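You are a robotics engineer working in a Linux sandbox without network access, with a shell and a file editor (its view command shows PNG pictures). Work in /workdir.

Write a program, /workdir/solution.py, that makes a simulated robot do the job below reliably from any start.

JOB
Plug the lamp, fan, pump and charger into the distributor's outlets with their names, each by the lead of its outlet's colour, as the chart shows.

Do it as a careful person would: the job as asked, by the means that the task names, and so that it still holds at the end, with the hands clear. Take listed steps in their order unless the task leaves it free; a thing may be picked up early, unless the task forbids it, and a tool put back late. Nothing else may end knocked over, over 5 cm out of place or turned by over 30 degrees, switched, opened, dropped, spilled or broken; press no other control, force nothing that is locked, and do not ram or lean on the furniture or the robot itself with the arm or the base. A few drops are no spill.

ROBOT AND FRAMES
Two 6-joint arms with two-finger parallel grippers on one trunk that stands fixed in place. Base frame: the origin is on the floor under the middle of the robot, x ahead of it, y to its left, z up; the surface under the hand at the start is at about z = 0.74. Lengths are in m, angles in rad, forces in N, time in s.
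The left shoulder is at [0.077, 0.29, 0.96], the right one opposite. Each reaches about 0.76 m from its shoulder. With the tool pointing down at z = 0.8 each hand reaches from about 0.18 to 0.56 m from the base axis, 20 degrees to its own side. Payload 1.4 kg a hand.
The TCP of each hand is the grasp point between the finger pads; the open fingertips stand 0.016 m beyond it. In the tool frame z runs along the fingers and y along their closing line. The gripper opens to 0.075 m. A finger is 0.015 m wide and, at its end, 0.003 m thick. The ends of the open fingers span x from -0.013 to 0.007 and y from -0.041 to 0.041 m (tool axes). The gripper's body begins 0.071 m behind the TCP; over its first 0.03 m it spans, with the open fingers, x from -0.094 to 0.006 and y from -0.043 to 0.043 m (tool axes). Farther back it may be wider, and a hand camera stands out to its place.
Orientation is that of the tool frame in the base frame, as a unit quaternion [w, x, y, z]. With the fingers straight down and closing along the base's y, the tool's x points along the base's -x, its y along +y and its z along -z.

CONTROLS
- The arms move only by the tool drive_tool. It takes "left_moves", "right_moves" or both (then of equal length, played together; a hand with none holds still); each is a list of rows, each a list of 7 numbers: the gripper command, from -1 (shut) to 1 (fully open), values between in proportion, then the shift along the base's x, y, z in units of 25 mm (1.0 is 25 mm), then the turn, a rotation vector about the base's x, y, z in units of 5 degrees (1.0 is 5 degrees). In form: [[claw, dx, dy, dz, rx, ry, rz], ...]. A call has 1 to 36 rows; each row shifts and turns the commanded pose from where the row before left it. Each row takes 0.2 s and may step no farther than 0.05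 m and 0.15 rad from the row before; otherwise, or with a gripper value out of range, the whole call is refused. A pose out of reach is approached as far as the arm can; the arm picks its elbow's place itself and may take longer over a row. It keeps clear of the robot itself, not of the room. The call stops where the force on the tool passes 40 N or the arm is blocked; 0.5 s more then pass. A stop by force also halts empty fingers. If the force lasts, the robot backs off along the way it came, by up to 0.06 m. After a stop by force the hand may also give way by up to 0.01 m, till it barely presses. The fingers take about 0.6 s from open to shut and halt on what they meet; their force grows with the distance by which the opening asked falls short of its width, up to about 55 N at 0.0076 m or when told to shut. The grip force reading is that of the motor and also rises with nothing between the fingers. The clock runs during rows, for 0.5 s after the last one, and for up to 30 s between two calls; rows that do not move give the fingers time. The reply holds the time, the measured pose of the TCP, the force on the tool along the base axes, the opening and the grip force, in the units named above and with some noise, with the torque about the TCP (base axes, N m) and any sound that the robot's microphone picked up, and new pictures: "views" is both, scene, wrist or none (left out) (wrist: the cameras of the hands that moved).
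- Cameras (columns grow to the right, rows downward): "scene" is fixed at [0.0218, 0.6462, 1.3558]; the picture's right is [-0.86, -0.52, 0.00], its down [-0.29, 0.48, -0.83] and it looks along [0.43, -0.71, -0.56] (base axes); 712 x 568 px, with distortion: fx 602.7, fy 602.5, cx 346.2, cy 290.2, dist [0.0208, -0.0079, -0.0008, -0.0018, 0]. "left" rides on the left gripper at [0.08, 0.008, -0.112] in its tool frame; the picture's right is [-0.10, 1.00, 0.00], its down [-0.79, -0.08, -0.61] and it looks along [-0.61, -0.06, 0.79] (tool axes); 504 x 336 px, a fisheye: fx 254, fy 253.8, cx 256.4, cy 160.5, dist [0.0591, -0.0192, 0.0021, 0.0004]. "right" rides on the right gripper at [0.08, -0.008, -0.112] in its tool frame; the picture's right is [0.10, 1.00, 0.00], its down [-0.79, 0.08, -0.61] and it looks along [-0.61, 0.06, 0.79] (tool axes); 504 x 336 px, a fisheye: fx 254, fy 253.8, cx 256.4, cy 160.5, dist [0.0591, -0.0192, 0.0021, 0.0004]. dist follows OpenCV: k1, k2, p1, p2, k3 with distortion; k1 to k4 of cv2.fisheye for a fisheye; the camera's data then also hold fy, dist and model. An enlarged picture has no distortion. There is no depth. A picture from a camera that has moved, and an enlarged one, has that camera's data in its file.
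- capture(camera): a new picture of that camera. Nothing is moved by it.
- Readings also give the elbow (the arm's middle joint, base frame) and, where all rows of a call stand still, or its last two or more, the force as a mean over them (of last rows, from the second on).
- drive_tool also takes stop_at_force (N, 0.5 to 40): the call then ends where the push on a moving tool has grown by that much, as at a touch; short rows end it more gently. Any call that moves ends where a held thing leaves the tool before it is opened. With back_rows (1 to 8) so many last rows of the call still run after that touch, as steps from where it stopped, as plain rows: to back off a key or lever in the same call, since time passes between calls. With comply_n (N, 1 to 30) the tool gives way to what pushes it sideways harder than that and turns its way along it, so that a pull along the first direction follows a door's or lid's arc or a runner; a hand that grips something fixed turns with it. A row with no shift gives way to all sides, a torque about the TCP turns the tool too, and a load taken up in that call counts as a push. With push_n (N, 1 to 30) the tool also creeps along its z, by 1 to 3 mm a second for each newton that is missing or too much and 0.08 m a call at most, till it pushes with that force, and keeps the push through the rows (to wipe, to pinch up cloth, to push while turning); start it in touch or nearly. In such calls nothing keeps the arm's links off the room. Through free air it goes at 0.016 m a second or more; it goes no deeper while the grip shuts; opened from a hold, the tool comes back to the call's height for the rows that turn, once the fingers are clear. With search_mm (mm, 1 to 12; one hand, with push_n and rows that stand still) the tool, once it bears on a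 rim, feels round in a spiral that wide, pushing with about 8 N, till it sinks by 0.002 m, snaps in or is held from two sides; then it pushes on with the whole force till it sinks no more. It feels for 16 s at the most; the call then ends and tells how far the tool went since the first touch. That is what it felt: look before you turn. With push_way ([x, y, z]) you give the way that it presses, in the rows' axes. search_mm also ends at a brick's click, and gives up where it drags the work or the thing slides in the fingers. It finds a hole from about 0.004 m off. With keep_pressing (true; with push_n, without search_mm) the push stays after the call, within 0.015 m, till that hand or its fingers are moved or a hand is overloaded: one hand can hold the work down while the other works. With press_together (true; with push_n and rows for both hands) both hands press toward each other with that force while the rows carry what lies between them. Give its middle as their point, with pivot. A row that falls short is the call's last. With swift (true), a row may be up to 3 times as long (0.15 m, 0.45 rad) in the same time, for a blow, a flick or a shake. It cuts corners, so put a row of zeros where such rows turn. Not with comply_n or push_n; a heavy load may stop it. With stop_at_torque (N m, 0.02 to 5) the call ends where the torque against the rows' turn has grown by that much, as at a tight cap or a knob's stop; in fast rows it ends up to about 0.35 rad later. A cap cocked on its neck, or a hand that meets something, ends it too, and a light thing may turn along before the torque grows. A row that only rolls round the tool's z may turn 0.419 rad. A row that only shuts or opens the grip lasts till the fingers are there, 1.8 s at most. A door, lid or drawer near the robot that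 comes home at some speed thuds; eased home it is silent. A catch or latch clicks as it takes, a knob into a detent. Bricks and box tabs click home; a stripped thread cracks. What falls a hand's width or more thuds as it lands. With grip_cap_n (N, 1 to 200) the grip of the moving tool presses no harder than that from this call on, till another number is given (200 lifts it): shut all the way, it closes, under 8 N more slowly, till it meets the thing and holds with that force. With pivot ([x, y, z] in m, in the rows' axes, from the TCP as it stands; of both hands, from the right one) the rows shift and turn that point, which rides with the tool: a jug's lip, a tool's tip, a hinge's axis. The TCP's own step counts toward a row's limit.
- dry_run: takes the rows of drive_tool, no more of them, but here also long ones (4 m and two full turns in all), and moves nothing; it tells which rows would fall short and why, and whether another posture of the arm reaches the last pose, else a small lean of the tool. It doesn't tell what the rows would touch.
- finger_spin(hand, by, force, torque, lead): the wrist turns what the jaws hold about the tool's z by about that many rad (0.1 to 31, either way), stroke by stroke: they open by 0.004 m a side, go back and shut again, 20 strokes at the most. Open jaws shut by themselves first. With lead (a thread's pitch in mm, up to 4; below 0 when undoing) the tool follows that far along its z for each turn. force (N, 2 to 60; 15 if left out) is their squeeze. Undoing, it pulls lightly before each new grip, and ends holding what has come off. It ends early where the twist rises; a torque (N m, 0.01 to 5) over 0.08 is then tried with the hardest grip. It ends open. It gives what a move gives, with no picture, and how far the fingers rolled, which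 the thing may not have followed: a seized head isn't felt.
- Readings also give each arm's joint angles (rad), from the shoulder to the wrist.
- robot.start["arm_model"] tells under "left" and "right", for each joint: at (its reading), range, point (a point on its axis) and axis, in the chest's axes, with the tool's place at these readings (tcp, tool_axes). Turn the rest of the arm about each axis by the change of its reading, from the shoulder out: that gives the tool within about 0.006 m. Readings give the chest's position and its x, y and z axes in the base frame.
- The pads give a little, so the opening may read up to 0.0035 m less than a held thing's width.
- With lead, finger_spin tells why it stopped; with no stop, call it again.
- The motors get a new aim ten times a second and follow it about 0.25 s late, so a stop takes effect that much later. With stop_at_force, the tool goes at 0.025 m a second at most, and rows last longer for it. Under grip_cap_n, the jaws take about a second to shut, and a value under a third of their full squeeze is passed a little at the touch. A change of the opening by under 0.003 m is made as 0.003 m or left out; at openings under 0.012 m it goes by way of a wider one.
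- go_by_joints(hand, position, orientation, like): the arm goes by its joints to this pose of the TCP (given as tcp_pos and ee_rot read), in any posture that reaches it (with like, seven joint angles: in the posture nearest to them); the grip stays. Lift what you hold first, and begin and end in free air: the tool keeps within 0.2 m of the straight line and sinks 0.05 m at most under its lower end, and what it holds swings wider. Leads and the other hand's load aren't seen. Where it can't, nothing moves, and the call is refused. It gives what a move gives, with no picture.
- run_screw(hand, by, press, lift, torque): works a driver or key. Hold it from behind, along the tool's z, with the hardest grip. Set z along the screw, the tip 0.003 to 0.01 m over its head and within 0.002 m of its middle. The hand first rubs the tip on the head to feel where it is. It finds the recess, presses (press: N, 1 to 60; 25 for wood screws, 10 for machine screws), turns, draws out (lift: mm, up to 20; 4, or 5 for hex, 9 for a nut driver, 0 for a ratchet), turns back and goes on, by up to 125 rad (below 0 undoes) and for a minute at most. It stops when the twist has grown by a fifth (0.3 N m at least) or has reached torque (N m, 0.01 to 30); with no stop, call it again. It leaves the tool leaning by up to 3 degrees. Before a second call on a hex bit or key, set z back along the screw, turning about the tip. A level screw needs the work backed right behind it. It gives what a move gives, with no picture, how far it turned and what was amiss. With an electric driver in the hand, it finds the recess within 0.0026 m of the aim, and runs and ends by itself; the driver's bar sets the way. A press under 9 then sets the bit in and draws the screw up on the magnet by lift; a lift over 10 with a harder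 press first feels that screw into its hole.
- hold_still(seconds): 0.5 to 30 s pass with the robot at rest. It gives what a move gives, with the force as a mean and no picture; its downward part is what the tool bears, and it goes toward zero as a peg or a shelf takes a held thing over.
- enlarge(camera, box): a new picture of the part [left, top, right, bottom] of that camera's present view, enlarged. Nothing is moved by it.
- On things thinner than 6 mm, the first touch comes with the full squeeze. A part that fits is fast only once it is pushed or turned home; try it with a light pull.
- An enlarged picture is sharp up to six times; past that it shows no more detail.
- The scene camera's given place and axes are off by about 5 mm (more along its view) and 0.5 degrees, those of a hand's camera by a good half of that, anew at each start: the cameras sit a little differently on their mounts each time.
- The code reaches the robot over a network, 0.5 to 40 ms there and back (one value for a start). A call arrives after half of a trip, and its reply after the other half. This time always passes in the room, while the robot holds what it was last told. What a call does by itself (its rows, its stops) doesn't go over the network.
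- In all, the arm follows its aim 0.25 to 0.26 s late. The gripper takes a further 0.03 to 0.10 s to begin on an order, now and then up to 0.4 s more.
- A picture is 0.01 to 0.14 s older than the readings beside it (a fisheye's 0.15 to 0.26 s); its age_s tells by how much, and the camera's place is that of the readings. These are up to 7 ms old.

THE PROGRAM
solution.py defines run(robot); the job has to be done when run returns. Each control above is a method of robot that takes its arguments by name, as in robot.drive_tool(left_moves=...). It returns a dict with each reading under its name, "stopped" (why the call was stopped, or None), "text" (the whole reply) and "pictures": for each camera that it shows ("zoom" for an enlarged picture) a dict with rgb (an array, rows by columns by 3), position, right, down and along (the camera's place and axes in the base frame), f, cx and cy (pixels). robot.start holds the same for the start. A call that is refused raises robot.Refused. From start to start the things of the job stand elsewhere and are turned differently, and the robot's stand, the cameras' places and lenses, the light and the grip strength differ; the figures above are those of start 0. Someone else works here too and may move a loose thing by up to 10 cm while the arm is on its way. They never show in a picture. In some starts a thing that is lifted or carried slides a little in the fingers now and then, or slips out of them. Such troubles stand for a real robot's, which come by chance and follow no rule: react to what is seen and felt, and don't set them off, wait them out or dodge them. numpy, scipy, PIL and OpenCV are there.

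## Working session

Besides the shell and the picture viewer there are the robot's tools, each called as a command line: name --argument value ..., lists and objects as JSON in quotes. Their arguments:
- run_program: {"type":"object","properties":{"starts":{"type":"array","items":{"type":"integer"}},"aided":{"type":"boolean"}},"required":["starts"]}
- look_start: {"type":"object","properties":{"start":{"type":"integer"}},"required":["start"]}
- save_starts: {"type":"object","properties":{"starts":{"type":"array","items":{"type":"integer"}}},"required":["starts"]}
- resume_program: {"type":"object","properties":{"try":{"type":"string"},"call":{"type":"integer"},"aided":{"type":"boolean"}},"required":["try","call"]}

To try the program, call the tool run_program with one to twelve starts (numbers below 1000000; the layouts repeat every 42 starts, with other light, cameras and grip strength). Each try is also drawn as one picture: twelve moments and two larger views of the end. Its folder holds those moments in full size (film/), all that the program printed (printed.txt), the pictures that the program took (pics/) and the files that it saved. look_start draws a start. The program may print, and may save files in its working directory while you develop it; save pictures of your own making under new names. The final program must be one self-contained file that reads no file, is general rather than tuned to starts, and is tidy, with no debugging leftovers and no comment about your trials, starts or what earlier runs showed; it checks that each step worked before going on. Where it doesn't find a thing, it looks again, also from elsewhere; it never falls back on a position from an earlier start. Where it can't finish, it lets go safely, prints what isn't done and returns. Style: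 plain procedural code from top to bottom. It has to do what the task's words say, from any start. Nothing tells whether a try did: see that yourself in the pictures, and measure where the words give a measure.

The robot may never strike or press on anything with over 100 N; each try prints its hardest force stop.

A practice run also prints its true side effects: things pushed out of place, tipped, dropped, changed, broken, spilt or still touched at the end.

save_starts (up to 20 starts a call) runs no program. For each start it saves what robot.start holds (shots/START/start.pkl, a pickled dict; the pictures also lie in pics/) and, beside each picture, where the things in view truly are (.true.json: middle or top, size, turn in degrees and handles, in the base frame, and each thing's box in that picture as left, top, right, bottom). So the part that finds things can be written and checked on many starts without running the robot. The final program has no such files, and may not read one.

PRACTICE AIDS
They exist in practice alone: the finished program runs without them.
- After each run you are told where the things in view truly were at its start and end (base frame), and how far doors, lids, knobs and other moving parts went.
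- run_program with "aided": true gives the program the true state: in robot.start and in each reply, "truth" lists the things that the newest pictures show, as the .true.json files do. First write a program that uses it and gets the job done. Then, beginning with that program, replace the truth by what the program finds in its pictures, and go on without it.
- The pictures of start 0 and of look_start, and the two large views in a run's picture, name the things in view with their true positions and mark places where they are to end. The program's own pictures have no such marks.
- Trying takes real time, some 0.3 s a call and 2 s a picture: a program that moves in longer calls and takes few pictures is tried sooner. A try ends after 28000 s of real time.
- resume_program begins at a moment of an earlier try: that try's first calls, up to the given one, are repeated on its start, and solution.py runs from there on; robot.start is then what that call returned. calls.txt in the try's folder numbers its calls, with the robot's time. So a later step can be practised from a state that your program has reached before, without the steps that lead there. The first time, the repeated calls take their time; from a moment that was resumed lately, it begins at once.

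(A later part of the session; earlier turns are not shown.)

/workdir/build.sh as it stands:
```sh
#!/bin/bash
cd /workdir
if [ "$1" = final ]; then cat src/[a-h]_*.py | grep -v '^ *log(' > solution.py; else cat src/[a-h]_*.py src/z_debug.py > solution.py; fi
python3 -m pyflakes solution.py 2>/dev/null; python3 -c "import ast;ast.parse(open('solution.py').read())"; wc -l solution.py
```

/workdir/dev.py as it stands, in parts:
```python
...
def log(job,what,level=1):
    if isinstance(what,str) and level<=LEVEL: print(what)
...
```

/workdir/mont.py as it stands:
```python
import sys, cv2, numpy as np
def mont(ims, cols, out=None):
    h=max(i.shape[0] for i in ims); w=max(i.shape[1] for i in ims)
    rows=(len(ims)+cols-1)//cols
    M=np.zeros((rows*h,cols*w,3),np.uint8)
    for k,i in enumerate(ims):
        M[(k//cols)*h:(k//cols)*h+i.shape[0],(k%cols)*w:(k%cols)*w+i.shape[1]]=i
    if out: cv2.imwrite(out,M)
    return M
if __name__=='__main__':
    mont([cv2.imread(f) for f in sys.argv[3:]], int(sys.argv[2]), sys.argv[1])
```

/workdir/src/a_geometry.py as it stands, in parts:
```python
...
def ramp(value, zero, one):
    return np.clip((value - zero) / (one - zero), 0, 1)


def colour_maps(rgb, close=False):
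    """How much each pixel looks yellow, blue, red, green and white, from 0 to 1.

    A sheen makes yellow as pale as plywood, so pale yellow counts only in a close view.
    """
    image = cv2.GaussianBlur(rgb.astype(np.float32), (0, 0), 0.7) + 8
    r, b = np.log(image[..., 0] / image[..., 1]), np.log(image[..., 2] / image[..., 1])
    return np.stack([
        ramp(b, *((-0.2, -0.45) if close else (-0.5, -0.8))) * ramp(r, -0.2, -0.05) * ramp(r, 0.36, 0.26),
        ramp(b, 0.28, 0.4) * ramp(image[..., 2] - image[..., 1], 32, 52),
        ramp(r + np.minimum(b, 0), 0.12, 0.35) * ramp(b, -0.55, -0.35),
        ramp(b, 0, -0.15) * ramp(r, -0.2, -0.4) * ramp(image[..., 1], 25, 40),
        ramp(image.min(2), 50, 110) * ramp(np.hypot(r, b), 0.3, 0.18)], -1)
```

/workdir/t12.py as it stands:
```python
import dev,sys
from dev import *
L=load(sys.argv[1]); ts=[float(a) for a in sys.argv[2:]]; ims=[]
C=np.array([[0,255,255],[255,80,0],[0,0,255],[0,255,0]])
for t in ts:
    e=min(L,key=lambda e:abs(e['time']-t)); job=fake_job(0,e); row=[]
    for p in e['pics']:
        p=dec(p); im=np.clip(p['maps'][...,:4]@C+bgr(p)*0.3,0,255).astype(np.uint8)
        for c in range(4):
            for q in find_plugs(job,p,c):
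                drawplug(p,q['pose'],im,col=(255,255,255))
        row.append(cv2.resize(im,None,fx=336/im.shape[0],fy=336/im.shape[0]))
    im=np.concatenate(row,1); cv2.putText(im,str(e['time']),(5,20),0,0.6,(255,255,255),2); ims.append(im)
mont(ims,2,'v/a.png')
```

View /workdir/v/a.png

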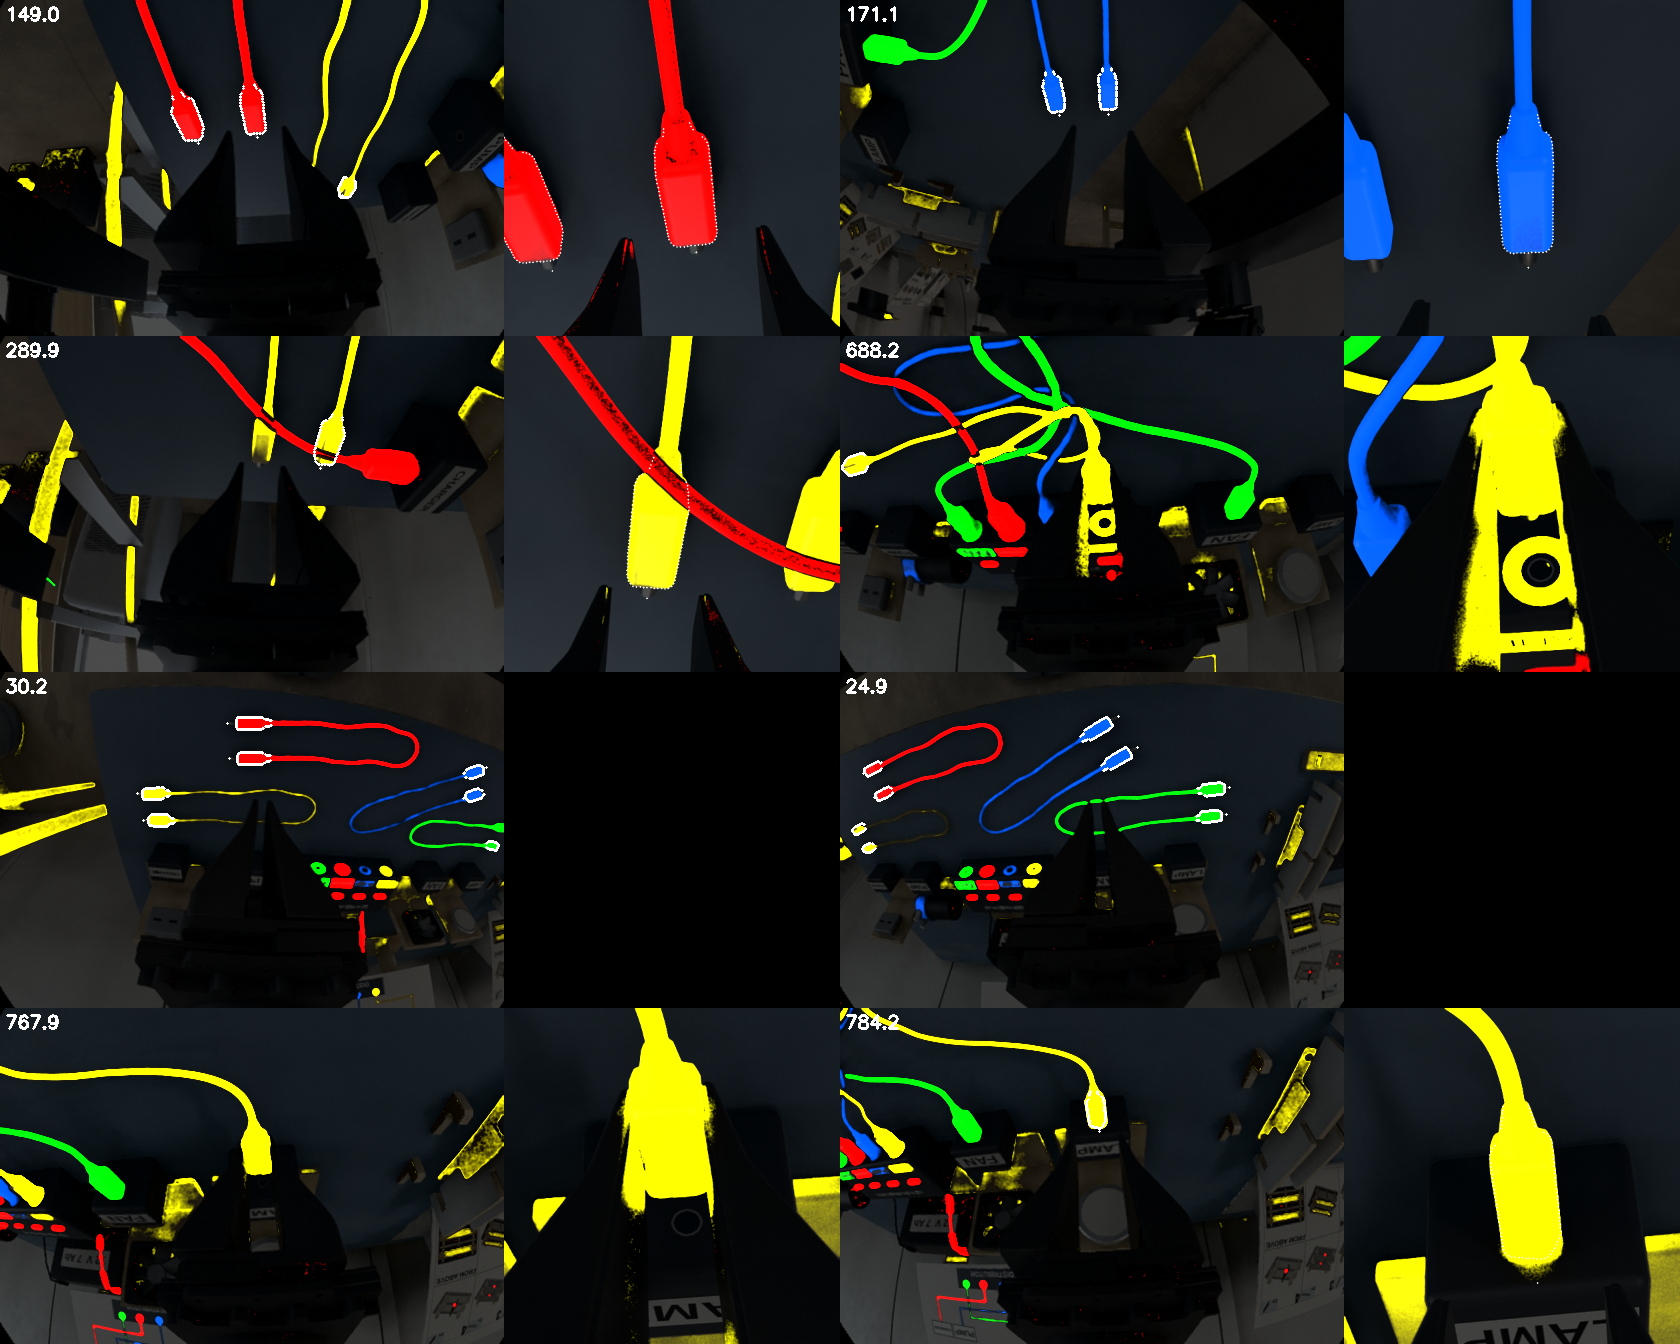

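```bash
cd /workdir && python3 - <<'EOF'
s=open('src/a_geometry.py').read()
a=s.index('    r, b = np.log(image[..., 0]')
s=s[:a]+'''    red, green, blue = image.transpose(2, 0, 1)
    r, b = np.log(red / green), np.log(blue / green)
    pale, full = (-0.2, -0.45) if close else (-0.5, -0.8)
    return np.stack([
        ramp(b, pale, full) * ramp(r, -0.2, -0.05) * ramp(r, 0.36, 0.26) * ramp(green - blue, 25, 50),
        ramp(b, 0.28, 0.4) * ramp(blue - green, 32, 50),
        ramp(r + np.minimum(b, 0), 0.12, 0.35) * ramp(b, -0.55, -0.35) * ramp(red - green, 18, 40),
        ramp(b, 0, -0.15) * ramp(r, -0.2, -0.4) * ramp(green - red, 18, 35),
        ramp(image.min(2), 50, 110) * ramp(np.hypot(r, b), 0.3, 0.18)], -1)


'''
open('src/a_geometry.py','w').write(s)
EOF
./build.sh; python3 t12.py 014_start0 688 770 785 413.8 251.6 112
```

```text
1294 solution.py
```

View /workdir/v/a.png

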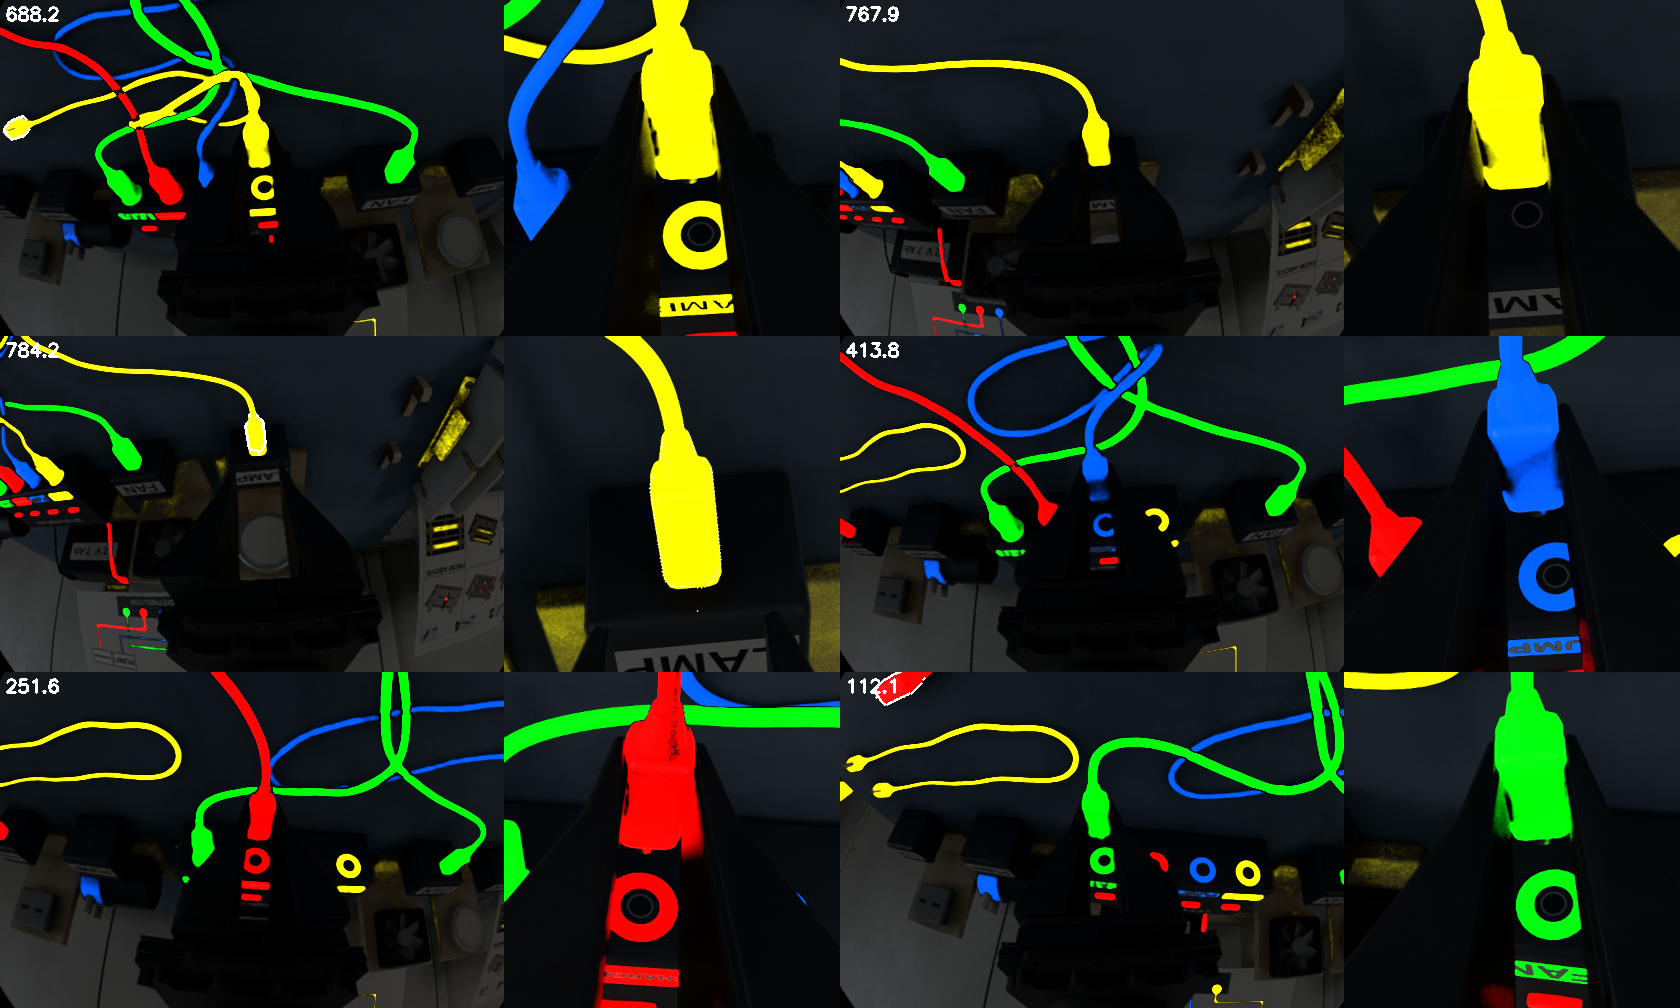

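```bash
cd /workdir && python3 - <<'EOF'
s=open('src/a_geometry.py').read()
s=s.replace("ramp(b, 0.28, 0.4) * ramp(blue - green, 32, 50),","ramp((blue - green) * b ** 2, 5, 9),")
open('src/a_geometry.py','w').write(s)
EOF
./build.sh
cat > s.sh <<'EOF'
#!/bin/bash
# compact log
grep -v "score\|locate\|near -\|press [259]->\|press 2->0\|grip swept 0.0\|down miss\|shut 0.0129" /workdir/runs/$1/log.txt | sed 's/ TRUE.*//; s/ off \[[^]]*\]//; s/,1.00)/)/g' | cut -c1-${2:-160}
EOF
chmod +x s.sh
```

```text
1294 solution.py
```

run_program --starts '[2,13,24,1]' --aided true

```text
start 2: the program ran to its end; ended at 745 s after 413 calls; force stops 0; side effects: none; picture: runs/015_start2/film.png
truly, at the start (base frame, m): yellow lead middle [0.463, -0.078, 0.768]; yellow plug middle [0.391, -0.182, 0.747], turned 155.0 degrees; yellow plug middle [0.432, -0.201, 0.747], turned 155.0 degrees; green lead middle [0.507, 0.276, 0.749]; green plug middle [0.459, 0.388, 0.747], turned 9.0 degrees; green plug middle [0.503, 0.395, 0.747], turned 9.0 degrees; blue lead middle [0.395, 0.082, 0.743]; blue plug middle [0.359, 0.21, 0.747], turned 6.0 degrees; blue plug middle [0.404, 0.215, 0.747], turned 6.0 degrees; red lead middle [0.353, -0.136, 0.743]; red plug middle [0.326, -0.266, 0.747], turned 178.0 degrees; red plug middle [0.371, -0.268, 0.747], turned 178.0 degrees; walnut wedge middle [0.457, 0.455, 0.751], turned 0.0 degrees
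truly, at the end (base frame, m): yellow lead middle [0.409, -0.023, 0.763]; yellow plug middle [0.468, 0.069, 0.777], turned -88.0 degrees; yellow plug middle [0.349, -0.001, 0.749], turned 138.0 degrees; green lead middle [0.458, 0.09, 0.78]; green plug middle [0.469, 0.18, 0.776], turned -90.0 degrees; green plug middle [0.469, -0.05, 0.775], turned -90.0 degrees; blue lead middle [0.387, -0.069, 0.76]; blue plug middle [0.469, 0.03, 0.776], turned -89.0 degrees; blue plug middle [0.468, -0.158, 0.776], turned -95.0 degrees; red lead middle [0.332, -0.262, 0.75]; red plug middle [0.469, -0.28, 0.776], turned -90.0 degrees; red plug middle [0.443, -0.291, 0.747], turned -123.0 degrees; walnut wedge middle [0.457, 0.455, 0.751], turned 0.0 degrees; walnut wedge middle [0.547, 0.455, 0.751], turned 0.0 degrees; white shelf strip middle [0.5, 0.53, 0.776], turned 0.0 degrees; oak guard rail middle [0.345, 0.62, 0.744], turned -90.0 degrees
Not done: the yellow lead is not plugged into its device.
Not done: the red lead is not plugged into its outlet.

start 13: the program ran to its end; ended at 730 s after 415 calls; force stops 0; side effects: none; picture: runs/015_start13/film.png
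truly, at the start (base frame, m): yellow lead middle [0.371, -0.217, 0.744]; yellow plug middle [0.402, -0.346, 0.747], turned -156.0 degrees; yellow plug middle [0.445, -0.328, 0.747], turned -161.0 degrees; green lead middle [0.386, 0.05, 0.743]; green plug middle [0.382, 0.183, 0.747], turned -8.0 degrees; green plug middle [0.427, 0.176, 0.747], turned -8.0 degrees; blue lead middle [0.301, -0.03, 0.743]; blue plug middle [0.275, 0.101, 0.747], turned 1.0 degrees; blue plug middle [0.32, 0.102, 0.747], turned 1.0 degrees; red lead middle [0.354, -0.208, 0.745]; red plug middle [0.297, -0.329, 0.747], turned 162.0 degrees; red plug middle [0.344, -0.34, 0.747], turned 162.0 degrees; walnut wedge middle [0.457, 0.355, 0.751], turned 0.0 degrees
truly, at the end (base frame, m): yellow lead middle [0.381, -0.108, 0.765]; yellow plug middle [0.469, -0.03, 0.777], turned -89.0 degrees; yellow plug middle [0.386, -0.134, 0.757], turned 175.0 degrees; green lead middle [0.391, -0.044, 0.763]; green plug middle [0.469, 0.08, 0.776], turned -89.0 degrees; green plug middle [0.468, -0.149, 0.776], turned -93.0 degrees; blue lead middle [0.393, -0.161, 0.765]; blue plug middle [0.468, -0.07, 0.776], turned -90.0 degrees; blue plug middle [0.466, -0.259, 0.776], turned -94.0 degrees; red lead middle [0.389, -0.215, 0.777]; red plug middle [0.468, -0.379, 0.776], turned -94.0 degrees; red plug middle [0.468, -0.11, 0.777], turned -90.0 degrees; walnut wedge middle [0.457, 0.355, 0.751], turned 0.0 degrees; oak guard rail middle [0.345, 0.52, 0.744], turned -90.0 degrees; white shelf strip middle [0.5, 0.43, 0.776], turned 0.0 degrees; walnut wedge middle [0.547, 0.355, 0.751], turned 0.0 degrees
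Not done: the yellow lead is not plugged into its device.

start 24: the program ran to its end; ended at 1604 s after 903 calls; force stops 0; side effects: none; picture: runs/015_start24/film.png
truly, at the start (base frame, m): yellow lead middle [0.451, -0.074, 0.743]; yellow plug middle [0.435, -0.206, 0.747], turned -177.0 degrees; yellow plug middle [0.48, -0.204, 0.747], turned -177.0 degrees; green lead middle [0.478, 0.165, 0.743]; green plug middle [0.455, 0.296, 0.747], turned 0.0 degrees; green plug middle [0.5, 0.296, 0.747], turned 0.0 degrees; blue lead middle [0.369, 0.115, 0.743]; blue plug middle [0.349, 0.246, 0.747], turned -1.0 degrees; blue plug middle [0.394, 0.245, 0.747], turned -1.0 degrees; red lead middle [0.395, -0.168, 0.743]; red plug middle [0.388, -0.298, 0.747], turned 179.0 degrees; red plug middle [0.433, -0.299, 0.747], turned 179.0 degrees; oak guard rail middle [0.395, 0.62, 0.744], turned -90.0 degrees; walnut wedge middle [0.507, 0.455, 0.751], turned 0.0 degrees; white shelf strip middle [0.55, 0.53, 0.776], turned 0.0 degrees; white shelf strip middle [0.55, 0.585, 0.776], turned 0.0 degrees
truly, at the end (base frame, m): yellow lead middle [0.441, 0.143, 0.764]; yellow plug middle [0.519, 0.07, 0.776], turned -91.0 degrees; yellow plug middle [0.519, 0.299, 0.776], turned -88.0 degrees; green lead middle [0.446, 0.067, 0.758]; green plug middle [0.518, 0.179, 0.776], turned -87.0 degrees; green plug middle [0.519, -0.049, 0.776], turned -91.0 degrees; blue lead middle [0.347, 0.186, 0.743]; blue plug middle [0.411, 0.3, 0.747], turned -41.0 degrees; blue plug middle [0.435, 0.283, 0.747], turned -35.0 degrees; red lead middle [0.389, -0.268, 0.75]; red plug middle [0.519, -0.28, 0.776], turned -91.0 degrees; red plug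 middle [0.501, -0.316, 0.747], turned -134.0 degrees; walnut wedge middle [0.507, 0.455, 0.751], turned 0.0 degrees
Not done: the blue lead is not plugged into its outlet.
Not done: the blue lead is not plugged into its device.
Not done: the red lead is not plugged into its outlet.

start 1: the program ran to its end; ended at 675 s after 403 calls; force stops 0; side effects: none; picture: runs/015_start1/film.png
truly, at the start (base frame, m): yellow lead middle [0.356, -0.146, 0.743]; yellow plug middle [0.382, -0.277, 0.747], turned -159.0 degrees; yellow plug middle [0.424, -0.26, 0.747], turned -159.0 degrees; green lead middle [0.439, 0.274, 0.743]; green plug middle [0.48, 0.386, 0.747], turned -13.0 degrees; green plug middle [0.524, 0.376, 0.747], turned -13.0 degrees; blue lead middle [0.326, 0.159, 0.743]; blue plug middle [0.296, 0.288, 0.747], turned 3.0 degrees; blue plug middle [0.341, 0.291, 0.747], turned 3.0 degrees; red lead middle [0.258, -0.152, 0.741]; red plug middle [0.288, -0.282, 0.747], turned -157.0 degrees; red plug middle [0.33, -0.264, 0.747], turned -157.0 degrees; walnut wedge middle [0.457, 0.455, 0.751], turned 0.0 degrees
truly, at the end (base frame, m): yellow lead middle [0.381, 0.181, 0.762]; yellow plug middle [0.469, 0.07, 0.776], turned -91.0 degrees; yellow plug middle [0.469, 0.299, 0.776], turned -88.0 degrees; green lead middle [0.408, 0.066, 0.769]; green plug middle [0.468, 0.179, 0.776], turned -87.0 degrees; green plug middle [0.469, -0.05, 0.776], turned -90.0 degrees; blue lead middle [0.372, -0.066, 0.762]; blue plug middle [0.469, 0.03, 0.776], turned -90.0 degrees; blue plug middle [0.469, -0.16, 0.776], turned -90.0 degrees; red lead middle [0.335, -0.266, 0.75]; red plug middle [0.469, -0.28, 0.776], turned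 -90.0 degrees; red plug middle [0.458, -0.264, 0.747], turned -105.0 degrees; walnut wedge middle [0.457, 0.455, 0.751], turned 0.0 degrees; walnut wedge middle [0.547, 0.455, 0.751], turned 0.0 degrees; white shelf strip middle [0.5, 0.53, 0.776], turned 0.0 degrees; oak guard rail middle [0.345, 0.62, 0.744], turned -90.0 degrees
Not done: the red lead is not plugged into its outlet.
```

```bash
cd /workdir; ./s.sh 015_start1 140 | head -75; rm -f v/*.png; python3 - <<'EOF'
import cv2,glob
from mont import mont
ims=[]
for s in (2,13,24,1):
    f=sorted(glob.glob(f'runs/015_start{s}/film/*'))
    if s==2: print(f)
    ims.append(cv2.imread([x for x in f if 'scene' in x or True][11]))
mont(ims,2,'v/a.png')
EOF
```

```text
   9.7 bench [0.482 0.011 0.74 ] yaw -0.9 colours [0, 1, 2, 3]
  21.6 labels (2, 0, 3, 1) margin 0.01 [[0.19, 0.18, 0.21, 0.35], [0.31, 0.17, 0.27, 0.37], [0.27, 0.2, 0.28, 0.65], [0.29, 0.22, 0.22, 0.27
  34.8 labels (0, 2, 3, 1) margin 0.82 [[1.16, 0.37, 0.75, 0.74], [0.83, 0.42, 1.24, 0.83], [0.56, 0.4, 0.69, 1.59], [0.55, 1.19, 0.55, 0.59
  42.4 survey r(-0.196,-0.292,-68,0.97) r(-0.155,-0.274,-67,0.91) y(-0.102,-0.287,-68,0.94) y(-0.060,-0.271,-68,0.93) b(-0.144,0.281,92,0.84
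  42.4 MOVE left green (-4.1,377.9,6.0 h74.2 p-2.9) -> 0.17 style [0.   0.35] roll 0 cost 0.42
  49.8    close-up (-7.0,378.8,4.4 h76.9 p0.4) fit 0.82
  52.1    close-up (-6.9,379.1,4.6 h76.8 p-0.2) fit 0.86
  60.2    shut 0.0131
  67.6    held (-61.3,168.7,38.7 h-0.4 p3.5) share 0.91 change [ 0.5 -3.2 -0.1 -1.8  1.   0.9]
  67.6    spot (-100.0,270.0,7.0 h77.3 p0.0)
  88.5 survey r(-0.155,-0.274,-67,0.91) y(-0.060,-0.271,-68,0.93) r(-0.196,-0.292,-67,0.89) y(-0.102,-0.287,-68,0.89) g(0.023,0.356,58,0.80)
  88.5 MOVE left green (-81.3,301.8,5.1 h89.5 p-3.4) -> 0.17 style [0.   0.35] roll 0 cost 1.40
  95.7    close-up None
 105.0 survey r(-0.196,-0.292,-70,0.85) y(-0.060,-0.271,-69,0.85) r(-0.155,-0.274,-68,0.82) y(-0.102,-0.288,-70,0.78,0.99) g(-0.084,0.296,82
 105.0 MOVE left blue (-186.9,286.6,6.4 h97.1 p0.3) -> 0.02 style [0.   0.35] roll 0 cost 2.73
 112.9    close-up None
 123.9 survey r(-0.154,-0.274,-67,0.95) y(-0.060,-0.271,-70,0.96) y(-0.102,-0.287,-69,0.88) g(-0.084,0.293,86,0.63) g(0.023,0.354,-121,0.65)
 123.9 MOVE right yellow (-101.8,-286.9,6.5 h-69.0 p0.7) -> 0.06 style [0.   0.35] roll 0.2 cost 3.52
 130.4    close-up (-101.4,-287.8,5.6 h-68.8 p1.4) fit 0.89
 132.4    close-up (-102.0,-288.0,6.1 h-68.6 p0.5) fit 0.86
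 139.6    shut 0.0131
 146.0    held (-60.2,58.1,34.4 h0.7 p1.1) share 0.74 change [-0.5 -0.9  0.4 -1.  -0.1 -0.8]
 162.4    press 24.0->4.0 depth 10.8 F [-4.0, -0.9, 0.0] snap True
 167.4    socket 0.06 (-15.5,60.9,36.3 h0.3 p-0.3) share 0.64 fill 1.00
 176.5 survey r(-0.155,-0.274,-67,0.87) y(-0.098,-0.158,-67,0.90) g(0.023,0.354,59,0.78) r(-0.196,-0.292,-67,0.66) g(-0.084,0.294,87,0.67) b
 176.5 MOVE left yellow (-97.6,-157.7,6.1 h-66.7 p0.9) -> 0.29 style [0.   0.35] roll 0 cost -1.59
 182.6    close-up (-97.5,-160.1,7.8 h-66.9 p-0.8) fit 0.81
 184.9    close-up (-96.0,-159.6,7.0 h-67.2 p-5.0) fit 0.78
 191.1    shut 0.0131
 198.0    held (-62.5,290.6,41.6 h0.2 p4.3) share 0.91 change [ 0.8 -3.8  0.1 -1.  -0.   1.6]
 212.2    press 24.0->4.0 depth 11.6 F [-1.8, -0.4, -0.7] snap True
 217.2    socket 0.29 (-16.2,289.7,36.0 h0.3 p-0.1) share 0.96 fill 1.00
 225.4 survey r(-0.154,-0.274,-67,0.97) g(0.023,0.354,59,0.85) g(-0.083,0.296,87,0.64) r(-0.196,-0.292,-68,0.55,0.94)
 225.4 MOVE right red (-196.0,-291.5,6.5 h-67.5 p-2.0) -> -0.29 style [0.   0.35] roll 0 cost 0.48
 230.7    close-up (-196.0,-293.4,6.8 h-66.7 p3.9) fit 0.71
 232.8    close-up (-197.3,-292.8,8.8 h-66.9 p-1.9) fit 0.73
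 238.0    shut 0.0131
 244.7    held (-59.1,-289.9,36.2 h0.5 p3.3) share 0.73 change [ 0.1 -3.3  0.3 -0.5  0.3 -1.2]
 261.7    press 24.0->4.0 depth 12.4 F [-2.6, 0.0, -1.9] snap True
 266.7    socket -0.29 (-15.1,-289.1,36.3 h-0.3 p-0.5) share 0.86 fill 1.00
 274.4 survey g(0.023,0.355,59,0.85) g(-0.082,0.297,88,0.60) r(-0.026,-0.273,166,0.53) b(-0.188,0.296,-85,0.58) b(-0.200,0.288,91,0.52)
 274.4 MOVE left green (-81.8,296.8,7.4 h87.8 p1.1) -> 0.17 style [0.   0.35] roll 0 cost 3.96
 280.3    close-up None
 291.4 survey r(-0.026,-0.275,-16,0.80) g(0.023,0.356,57,0.79) g(-0.081,0.300,88,0.68) b(-0.187,0.287,97,0.56)
 291.4 MOVE left blue (-187.0,287.3,6.9 h97.1 p0.9) -> 0.02 style [0.   0.35] roll 0 cost 4.83
 298.6    close-up (-201.3,278.6,7.2 h95.5 p2.9) fit 0.64
 298.6    grip swept 5.5 opening 0.021 misses 1
 300.6    close-up None
 309.1 survey g(0.023,0.355,58,0.93) r(-0.026,-0.275,-16,0.85) g(-0.081,0.299,89,0.62) b(-0.187,0.286,97,0.52)
 309.1 MOVE left green (-80.6,299.0,6.7 h88.9 p-3.8) -> 0.17 style [0.   0.35] roll 0 cost 5.98
 315.4    close-up (-83.8,299.6,8.5 h84.4 p-8.3) fit 0.80
 315.4    grip swept 2.6 opening 0.021 misses 2
 317.5    close-up (-83.3,298.6,9.7 h84.6 p-10.0) fit 0.83
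 317.5    grip swept 2.2 opening 0.021 misses 2
 330.9    held (-63.1,171.2,38.3 h0.3 p-3.5) share 0.94 change [ 0.2  3.5  0.3 -2.  -0.2 -0.1]
 347.2    press 24.0->4.0 depth 8.9 F [-2.3, 0.2, -1.7] snap False
 349.8    STOP left: stopped in row 11 (left hand): the arm was blocked; the commanded pose is now the measured one
 349.8    press 28.0->4.0 depth 11.3 F [0.9, 0.3, -3.0] snap True
 351.3    press 10->6 depth 13.4 F [-6.8, 0.4, -0.4] snap False
 356.1    socket 0.17 (-16.1,170.0,36.2 h0.2 p-0.6) share 0.93 fill 1.00
 363.9 survey g(0.017,0.350,-119,0.87) r(-0.025,-0.275,-16,0.81) b(-0.199,0.279,95,0.55) b(-0.187,0.286,96,0.55)
 363.9 MOVE left green (17.5,350.5,5.8 h-119.4 p2.5) -> None style [ 3.39 -0.3 ] roll None cost 3.85
 370.2    close-up (14.8,349.6,7.3 h62.5 p-0.2) fit 0.84
 379.8 survey r(-0.026,-0.275,-16,0.95) b(-0.200,0.279,96,0.62) b(-0.187,0.287,97,0.58) g(0.016,0.348,63,0.61)
 379.8 MOVE left blue (-199.6,278.8,6.7 h95.9 p0.2) -> 0.02 style [0.   0.35] roll 0 cost 6.49
 386.9    close-up (-201.1,279.1,7.2 h95.4 p3.3) fit 0.57
 386.9    grip swept 5.2 opening 0.021 misses 2
 388.9    close-up (-201.1,277.8,7.8 h-84.6 p1.2) fit 0.51
 399.2 survey g(0.017,0.350,61,0.89) r(-0.026,-0.273,-14,0.61) b(-0.187,0.294,96,0.65)
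 399.2 MOVE left blue (-187.3,294.3,4.5 h95.8 p-0.8) -> 0.02 style [0.   0.35] roll 0 cost 8.70
 406.0    close-up (-187.6,287.1,7.4 h95.8 p-0.6) fit 0.54
 406.0    grip swept 5.7 opening 0.021 misses 3
 408.1    close-up (-200.9,277.9,7.2 h95.5 p2.5) fit 0.69
 408.1    grip swept 5.2 opening 0.021 misses 3
 415.6    shut 0.0126
['runs/015_start2/film/00_0s.png', 'runs/015_start2/film/01_41s.png', 'runs/015_start2/film/02_64s.png', 'runs/015_start2/film/03_102s.png', 'runs/015_start2/film/04_127s.png', 'runs/015_start2/film/05_186s.png', 'runs/015_start2/film/06_234s.png', 'runs/015_start2/film/07_322s.png', 'runs/015_start2/film/08_403s.png', 'runs/015_start2/film/09_566s.png', 'runs/015_start2/film/10_666s.png', 'runs/015_start2/film/11_745s.png']
```

View /workdir/v/a.png

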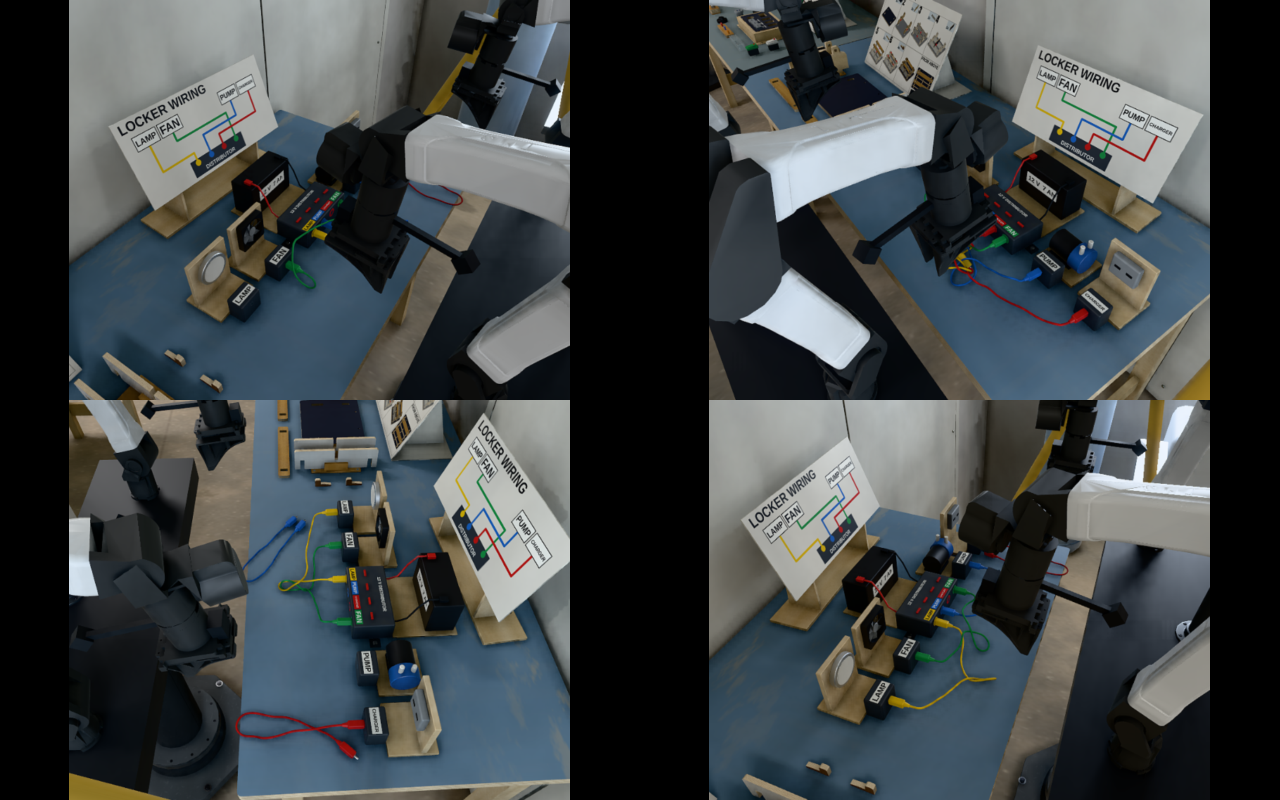

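```bash
cd /workdir && cat > s.sh <<'EOF'
#!/bin/bash
# compact log
grep -v "score\|locate\|near -\|press [259]->\|press 2->0\|grip swept 0.0\|down miss\|shut 0.01[23]\|press 24.0.*True\|press 10->" /workdir/runs/$1/log.txt | sed -E 's/ TRUE.*//; s/ off \[[^]]*\]//; s/,1.00\)/)/g; s/([0-9]+)\.[0-9]([,) ])/\1\2/g; s/ +/ /g; s/\[0\. 0\.35\]//; s/ style//; s/ roll (0|None) / /; s/ fill 1.00//' | cut -c1-${2:-160}
EOF
./s.sh 015_start2 150 | head -90
```

```text
 9 bench [0.483 0.012 0.74 ] yaw 0 colours [0, 1, 2, 3]
 21 labels (0, 2, 3, 1) margin 0.35 [[0.47, 0.14, 0.39, 0.3], [0.36, 0.17, 0.63, 0.36], [0.14, 0.17, 0.32, 0.55], [0.27, 0.88, 0.33, 0.36]]
 29 survey b(-0.081,0.205,95,0.87) b(-0.125,0.200,96,0.85) y(-0.053,-0.211,-116,0.88) y(-0.094,-0.192,-115,0.84) r(-0.159,-0.277,-91,0.80) r(-0.114,-0
 29 MOVE right red (-158,-276,6 h-91 p-2) -> -0.29  cost 1.12
 35 close-up (-156,-281,5 h-92 p2) fit 0.85
 37 close-up (-156,-281,5 h-92 p1) fit 0.93
 48 held (-61,-286,39 h-0 p-0) share 0.91 change [-0 0 -0 -2. 3 1.2]
 68 socket -0.29 (-16,-288,36 h0 p-0) share 0.93
 76 survey b(-0.081,0.205,97,0.91) y(-0.053,-0.211,-115,0.86) b(-0.125,0.200,95,0.82) y(-0.093,-0.192,-116,0.81) g(0.019,0.386,95,0.86) r(-0.041,-0.30
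 76 MOVE left green (-26,379,6 h98 p-1) -> 0.17  cost 3.32
 83 close-up (-25,378,5 h99 p3) fit 0.81
 86 close-up (-26,378,6 h99 p-0) fit 0.76
 103 held (-63,171,41 h0 p2) share 0.91 change [ 0 -2 0 -2 0 0.4]
 124 socket 0.17 (-15,170,36 h-0 p0) share 0.95
 132 survey y(-0.094,-0.192,-116,0.89) y(-0.053,-0.211,-115,0.86) b(-0.081,0.205,96,0.79) b(-0.125,0.200,95,0.76) r(-0.041,-0.301,-31,0.75) g(0.019,0.
 132 MOVE left green (19,385,5 h94 p-4) -> None [-0.25 0. ] cost 1.23
 139 close-up (18,385,7 h99 p0) fit 0.87
 141 close-up (18,386,7 h99 p1) fit 0.92
 148 spot (-160,150,7 h77 p0)
 168 survey y(-0.093,-0.192,-116,0.91) b(-0.125,0.200,96,0.88) g(-0.144,0.156,120,0.87) b(-0.081,0.205,96,0.84) y(-0.053,-0.211,-116,0.85) r(-0.042,-0
 168 MOVE right green (-143,155,6 h120 p-0) -> -0.06 [-0.15 0.35] cost -1.31
 175 close-up (-143,150,20 h120 p-10) fit 0.52
 175 grip swept 0 opening 0.021 misses 0
 177 close-up None
 192 survey y(-0.052,-0.212,-113,0.95) b(-0.126,0.201,95,0.91) b(-0.081,0.206,96,0.91) g(-0.145,0.158,121,0.78) y(-0.093,-0.192,-115,0.80) r(-0.042,-0
 192 MOVE right green (-145,157,5 h120 p-0) -> -0.06 [-0.15 0.35] cost 0.82
 200 close-up (-143,151,20 h120 p-10) fit 0.59
 202 close-up (-144,152,17 h120 p-9) fit 0.59
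 210 shut 0.0
 223 survey y(-0.093,-0.191,-115,0.86) b(-0.125,0.197,96,0.82) b(-0.081,0.203,96,0.81) g(-0.144,0.156,121,0.76) r(-0.042,-0.301,-33,0.71) y(-0.052,-0.
 223 MOVE left green (-143,155,7 h120 p2) -> None [3.14 0.35] cost 2.81
 227 close-up (-145,161,17 h118 p12) fit 0.51
 229 close-up (-145,164,17 h118 p11) fit 0.51
 233 shut 0.0
 246 survey b(-0.125,0.201,95,0.94) y(-0.093,-0.192,-115,0.94) y(-0.053,-0.212,-116,0.95) g(-0.141,0.159,120,0.87) b(-0.080,0.206,95,0.87) r(-0.039,-0
 246 MOVE right green (-141,158,6 h119 p0) -> -0.06 [-0.15 0.35] cost 3.98
 251 close-up (-141,152,19 h120 p-10) fit 0.61
 251 grip swept 0 opening 0.021 misses 3
 253 close-up (-142,155,15 h120 p-9) fit 0.57
 253 grip swept 0 opening 0.021 misses 3
 270 held (-57,-60,36 h-0 p7) share 0.77 change [-0 -6 0 5 -0 -4.5]
 289 socket -0.06 (-16,-60,36 h0 p0) share 0.63
 297 survey b(-0.125,0.201,95,0.94) y(-0.093,-0.192,-114,0.89) b(-0.081,0.206,95,0.90) y(-0.053,-0.212,-115,0.89) r(-0.041,-0.304,-38,0.88)
 297 MOVE left blue (-124,201,6 h94 p-1) -> 0.02 [-0.15 0.35] cost 4.11
 303 close-up (-125,201,7 h96 p0) fit 0.90
 305 close-up (-126,201,7 h96 p0) fit 0.90
 316 held (-58,19,36 h0 p1) share 0.88 change [ 0 -0 -0 2 -0 -0.7]
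 337 socket 0.02 (-16,20,35 h0 p-2) share 0.55
 345 survey y(-0.093,-0.193,-115,0.97) y(-0.053,-0.212,-115,0.91) b(-0.105,0.116,77,0.86) r(-0.045,-0.300,143,0.65)
 345 MOVE right blue (-104,115,5 h77 p-0) -> -0.17  cost -1.90
 349 close-up (-106,117,6 h77 p2) fit 0.88
 351 close-up (-105,117,7 h77 p1) fit 0.96
 363 held (-61,-169,40 h0 p-0) share 0.97 change [-0 0 0 0 0 -0.2]
 382 socket -0.17 (-15,-169,36 h0 p0) share 0.98
 390 survey y(-0.094,-0.193,-114,0.93) y(-0.053,-0.212,-115,0.88) r(-0.041,-0.304,-39,0.79)
 390 MOVE right yellow (-52,-211,6 h-114 p-0) -> None [3.14 0.35] cost 3.56
 396 close-up (-53,-210,6 h-115 p-0) fit 0.83
 398 close-up (-53,-210,6 h-115 p-0) fit 0.85
 404 spot (-130,-30,7 h-77 p0)
 423 survey y(-0.093,-0.193,-114,0.91) y(-0.148,-0.021,-135,0.83) r(-0.039,-0.303,-33,0.65)
 423 MOVE left yellow (-148,-20,7 h-134 p-0) -> 0.06  cost 0.33
 428 close-up (-149,-21,10 h-135 p2) fit 0.53
 430 close-up (-143,-16,19 h-135 p-9) fit 0.56
 436 shut 0.0
 448 survey y(-0.093,-0.192,-115,0.90) y(-0.150,-0.023,-137,0.87) r(-0.042,-0.301,-32,0.70)
 448 MOVE left yellow (-149,-23,6 h-137 p-1) -> 0.06  cost 2.75
 458 close-up None
 469 survey y(-0.094,-0.193,-113,0.84) r(-0.042,-0.302,-35,0.66)
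 469 MOVE right yellow (-93,-192,6 h-113 p-1) -> None [3.14 0.35] cost 3.56
 474 close-up (-94,-191,6 h-114 p-0) fit 0.84
 476 close-up (-94,-191,6 h-114 p-0) fit 0.84
 485 spot (-130,-150,7 h-51 p0)
 508 survey y(-0.130,-0.178,-70,0.89) r(-0.042,-0.301,-35,0.78)
 508 MOVE left yellow (-130,-178,7 h-69 p-1) -> 0.06  cost 0.53
 514 close-up (-130,-179,9 h-68 p1) fit 0.86
 516 close-up (-130,-179,10 h-68 p0) fit 0.96
 529 held (-62,57,39 h-0 p-1) share 0.82 change [-0 1 -0 1 0. -0.7]
 550 socket 0.06 (-15,59,36 h2 p-1) share 0.78
 558 survey r(-0.043,-0.301,-34,0.53)
 568 survey r(-0.042,-0.301,-33,0.79) y(-0.136,-0.017,-132,0.72)
 568 MOVE left yellow (-135,-17,6 h-131 p-1) -> 0.29  cost 2.73
 573 close-up (-130,-5,22 h-131 p-8) fit 0.52
 573 grip swept 0 opening 0.03 misses 1
 575 close-up None
 585 survey y(-0.135,-0.013,-131,0.88) r(-0.039,-0.303,148,0.52)
 585 MOVE right yellow (-135,-12,7 h-131 p-1) -> None [3.14 0.35] cost 3.36
 588 close-up (-135,-9,9 h-132 p-2) fit 0.53
 590 close-up None
 598 survey y(-0.135,-0.014,-132,0.93) r(-0.042,-0.301,-33,0.62)
 598 MOVE left yellow (-135,-13,6 h-131 p-0) -> 0.29  cost 5.64
```

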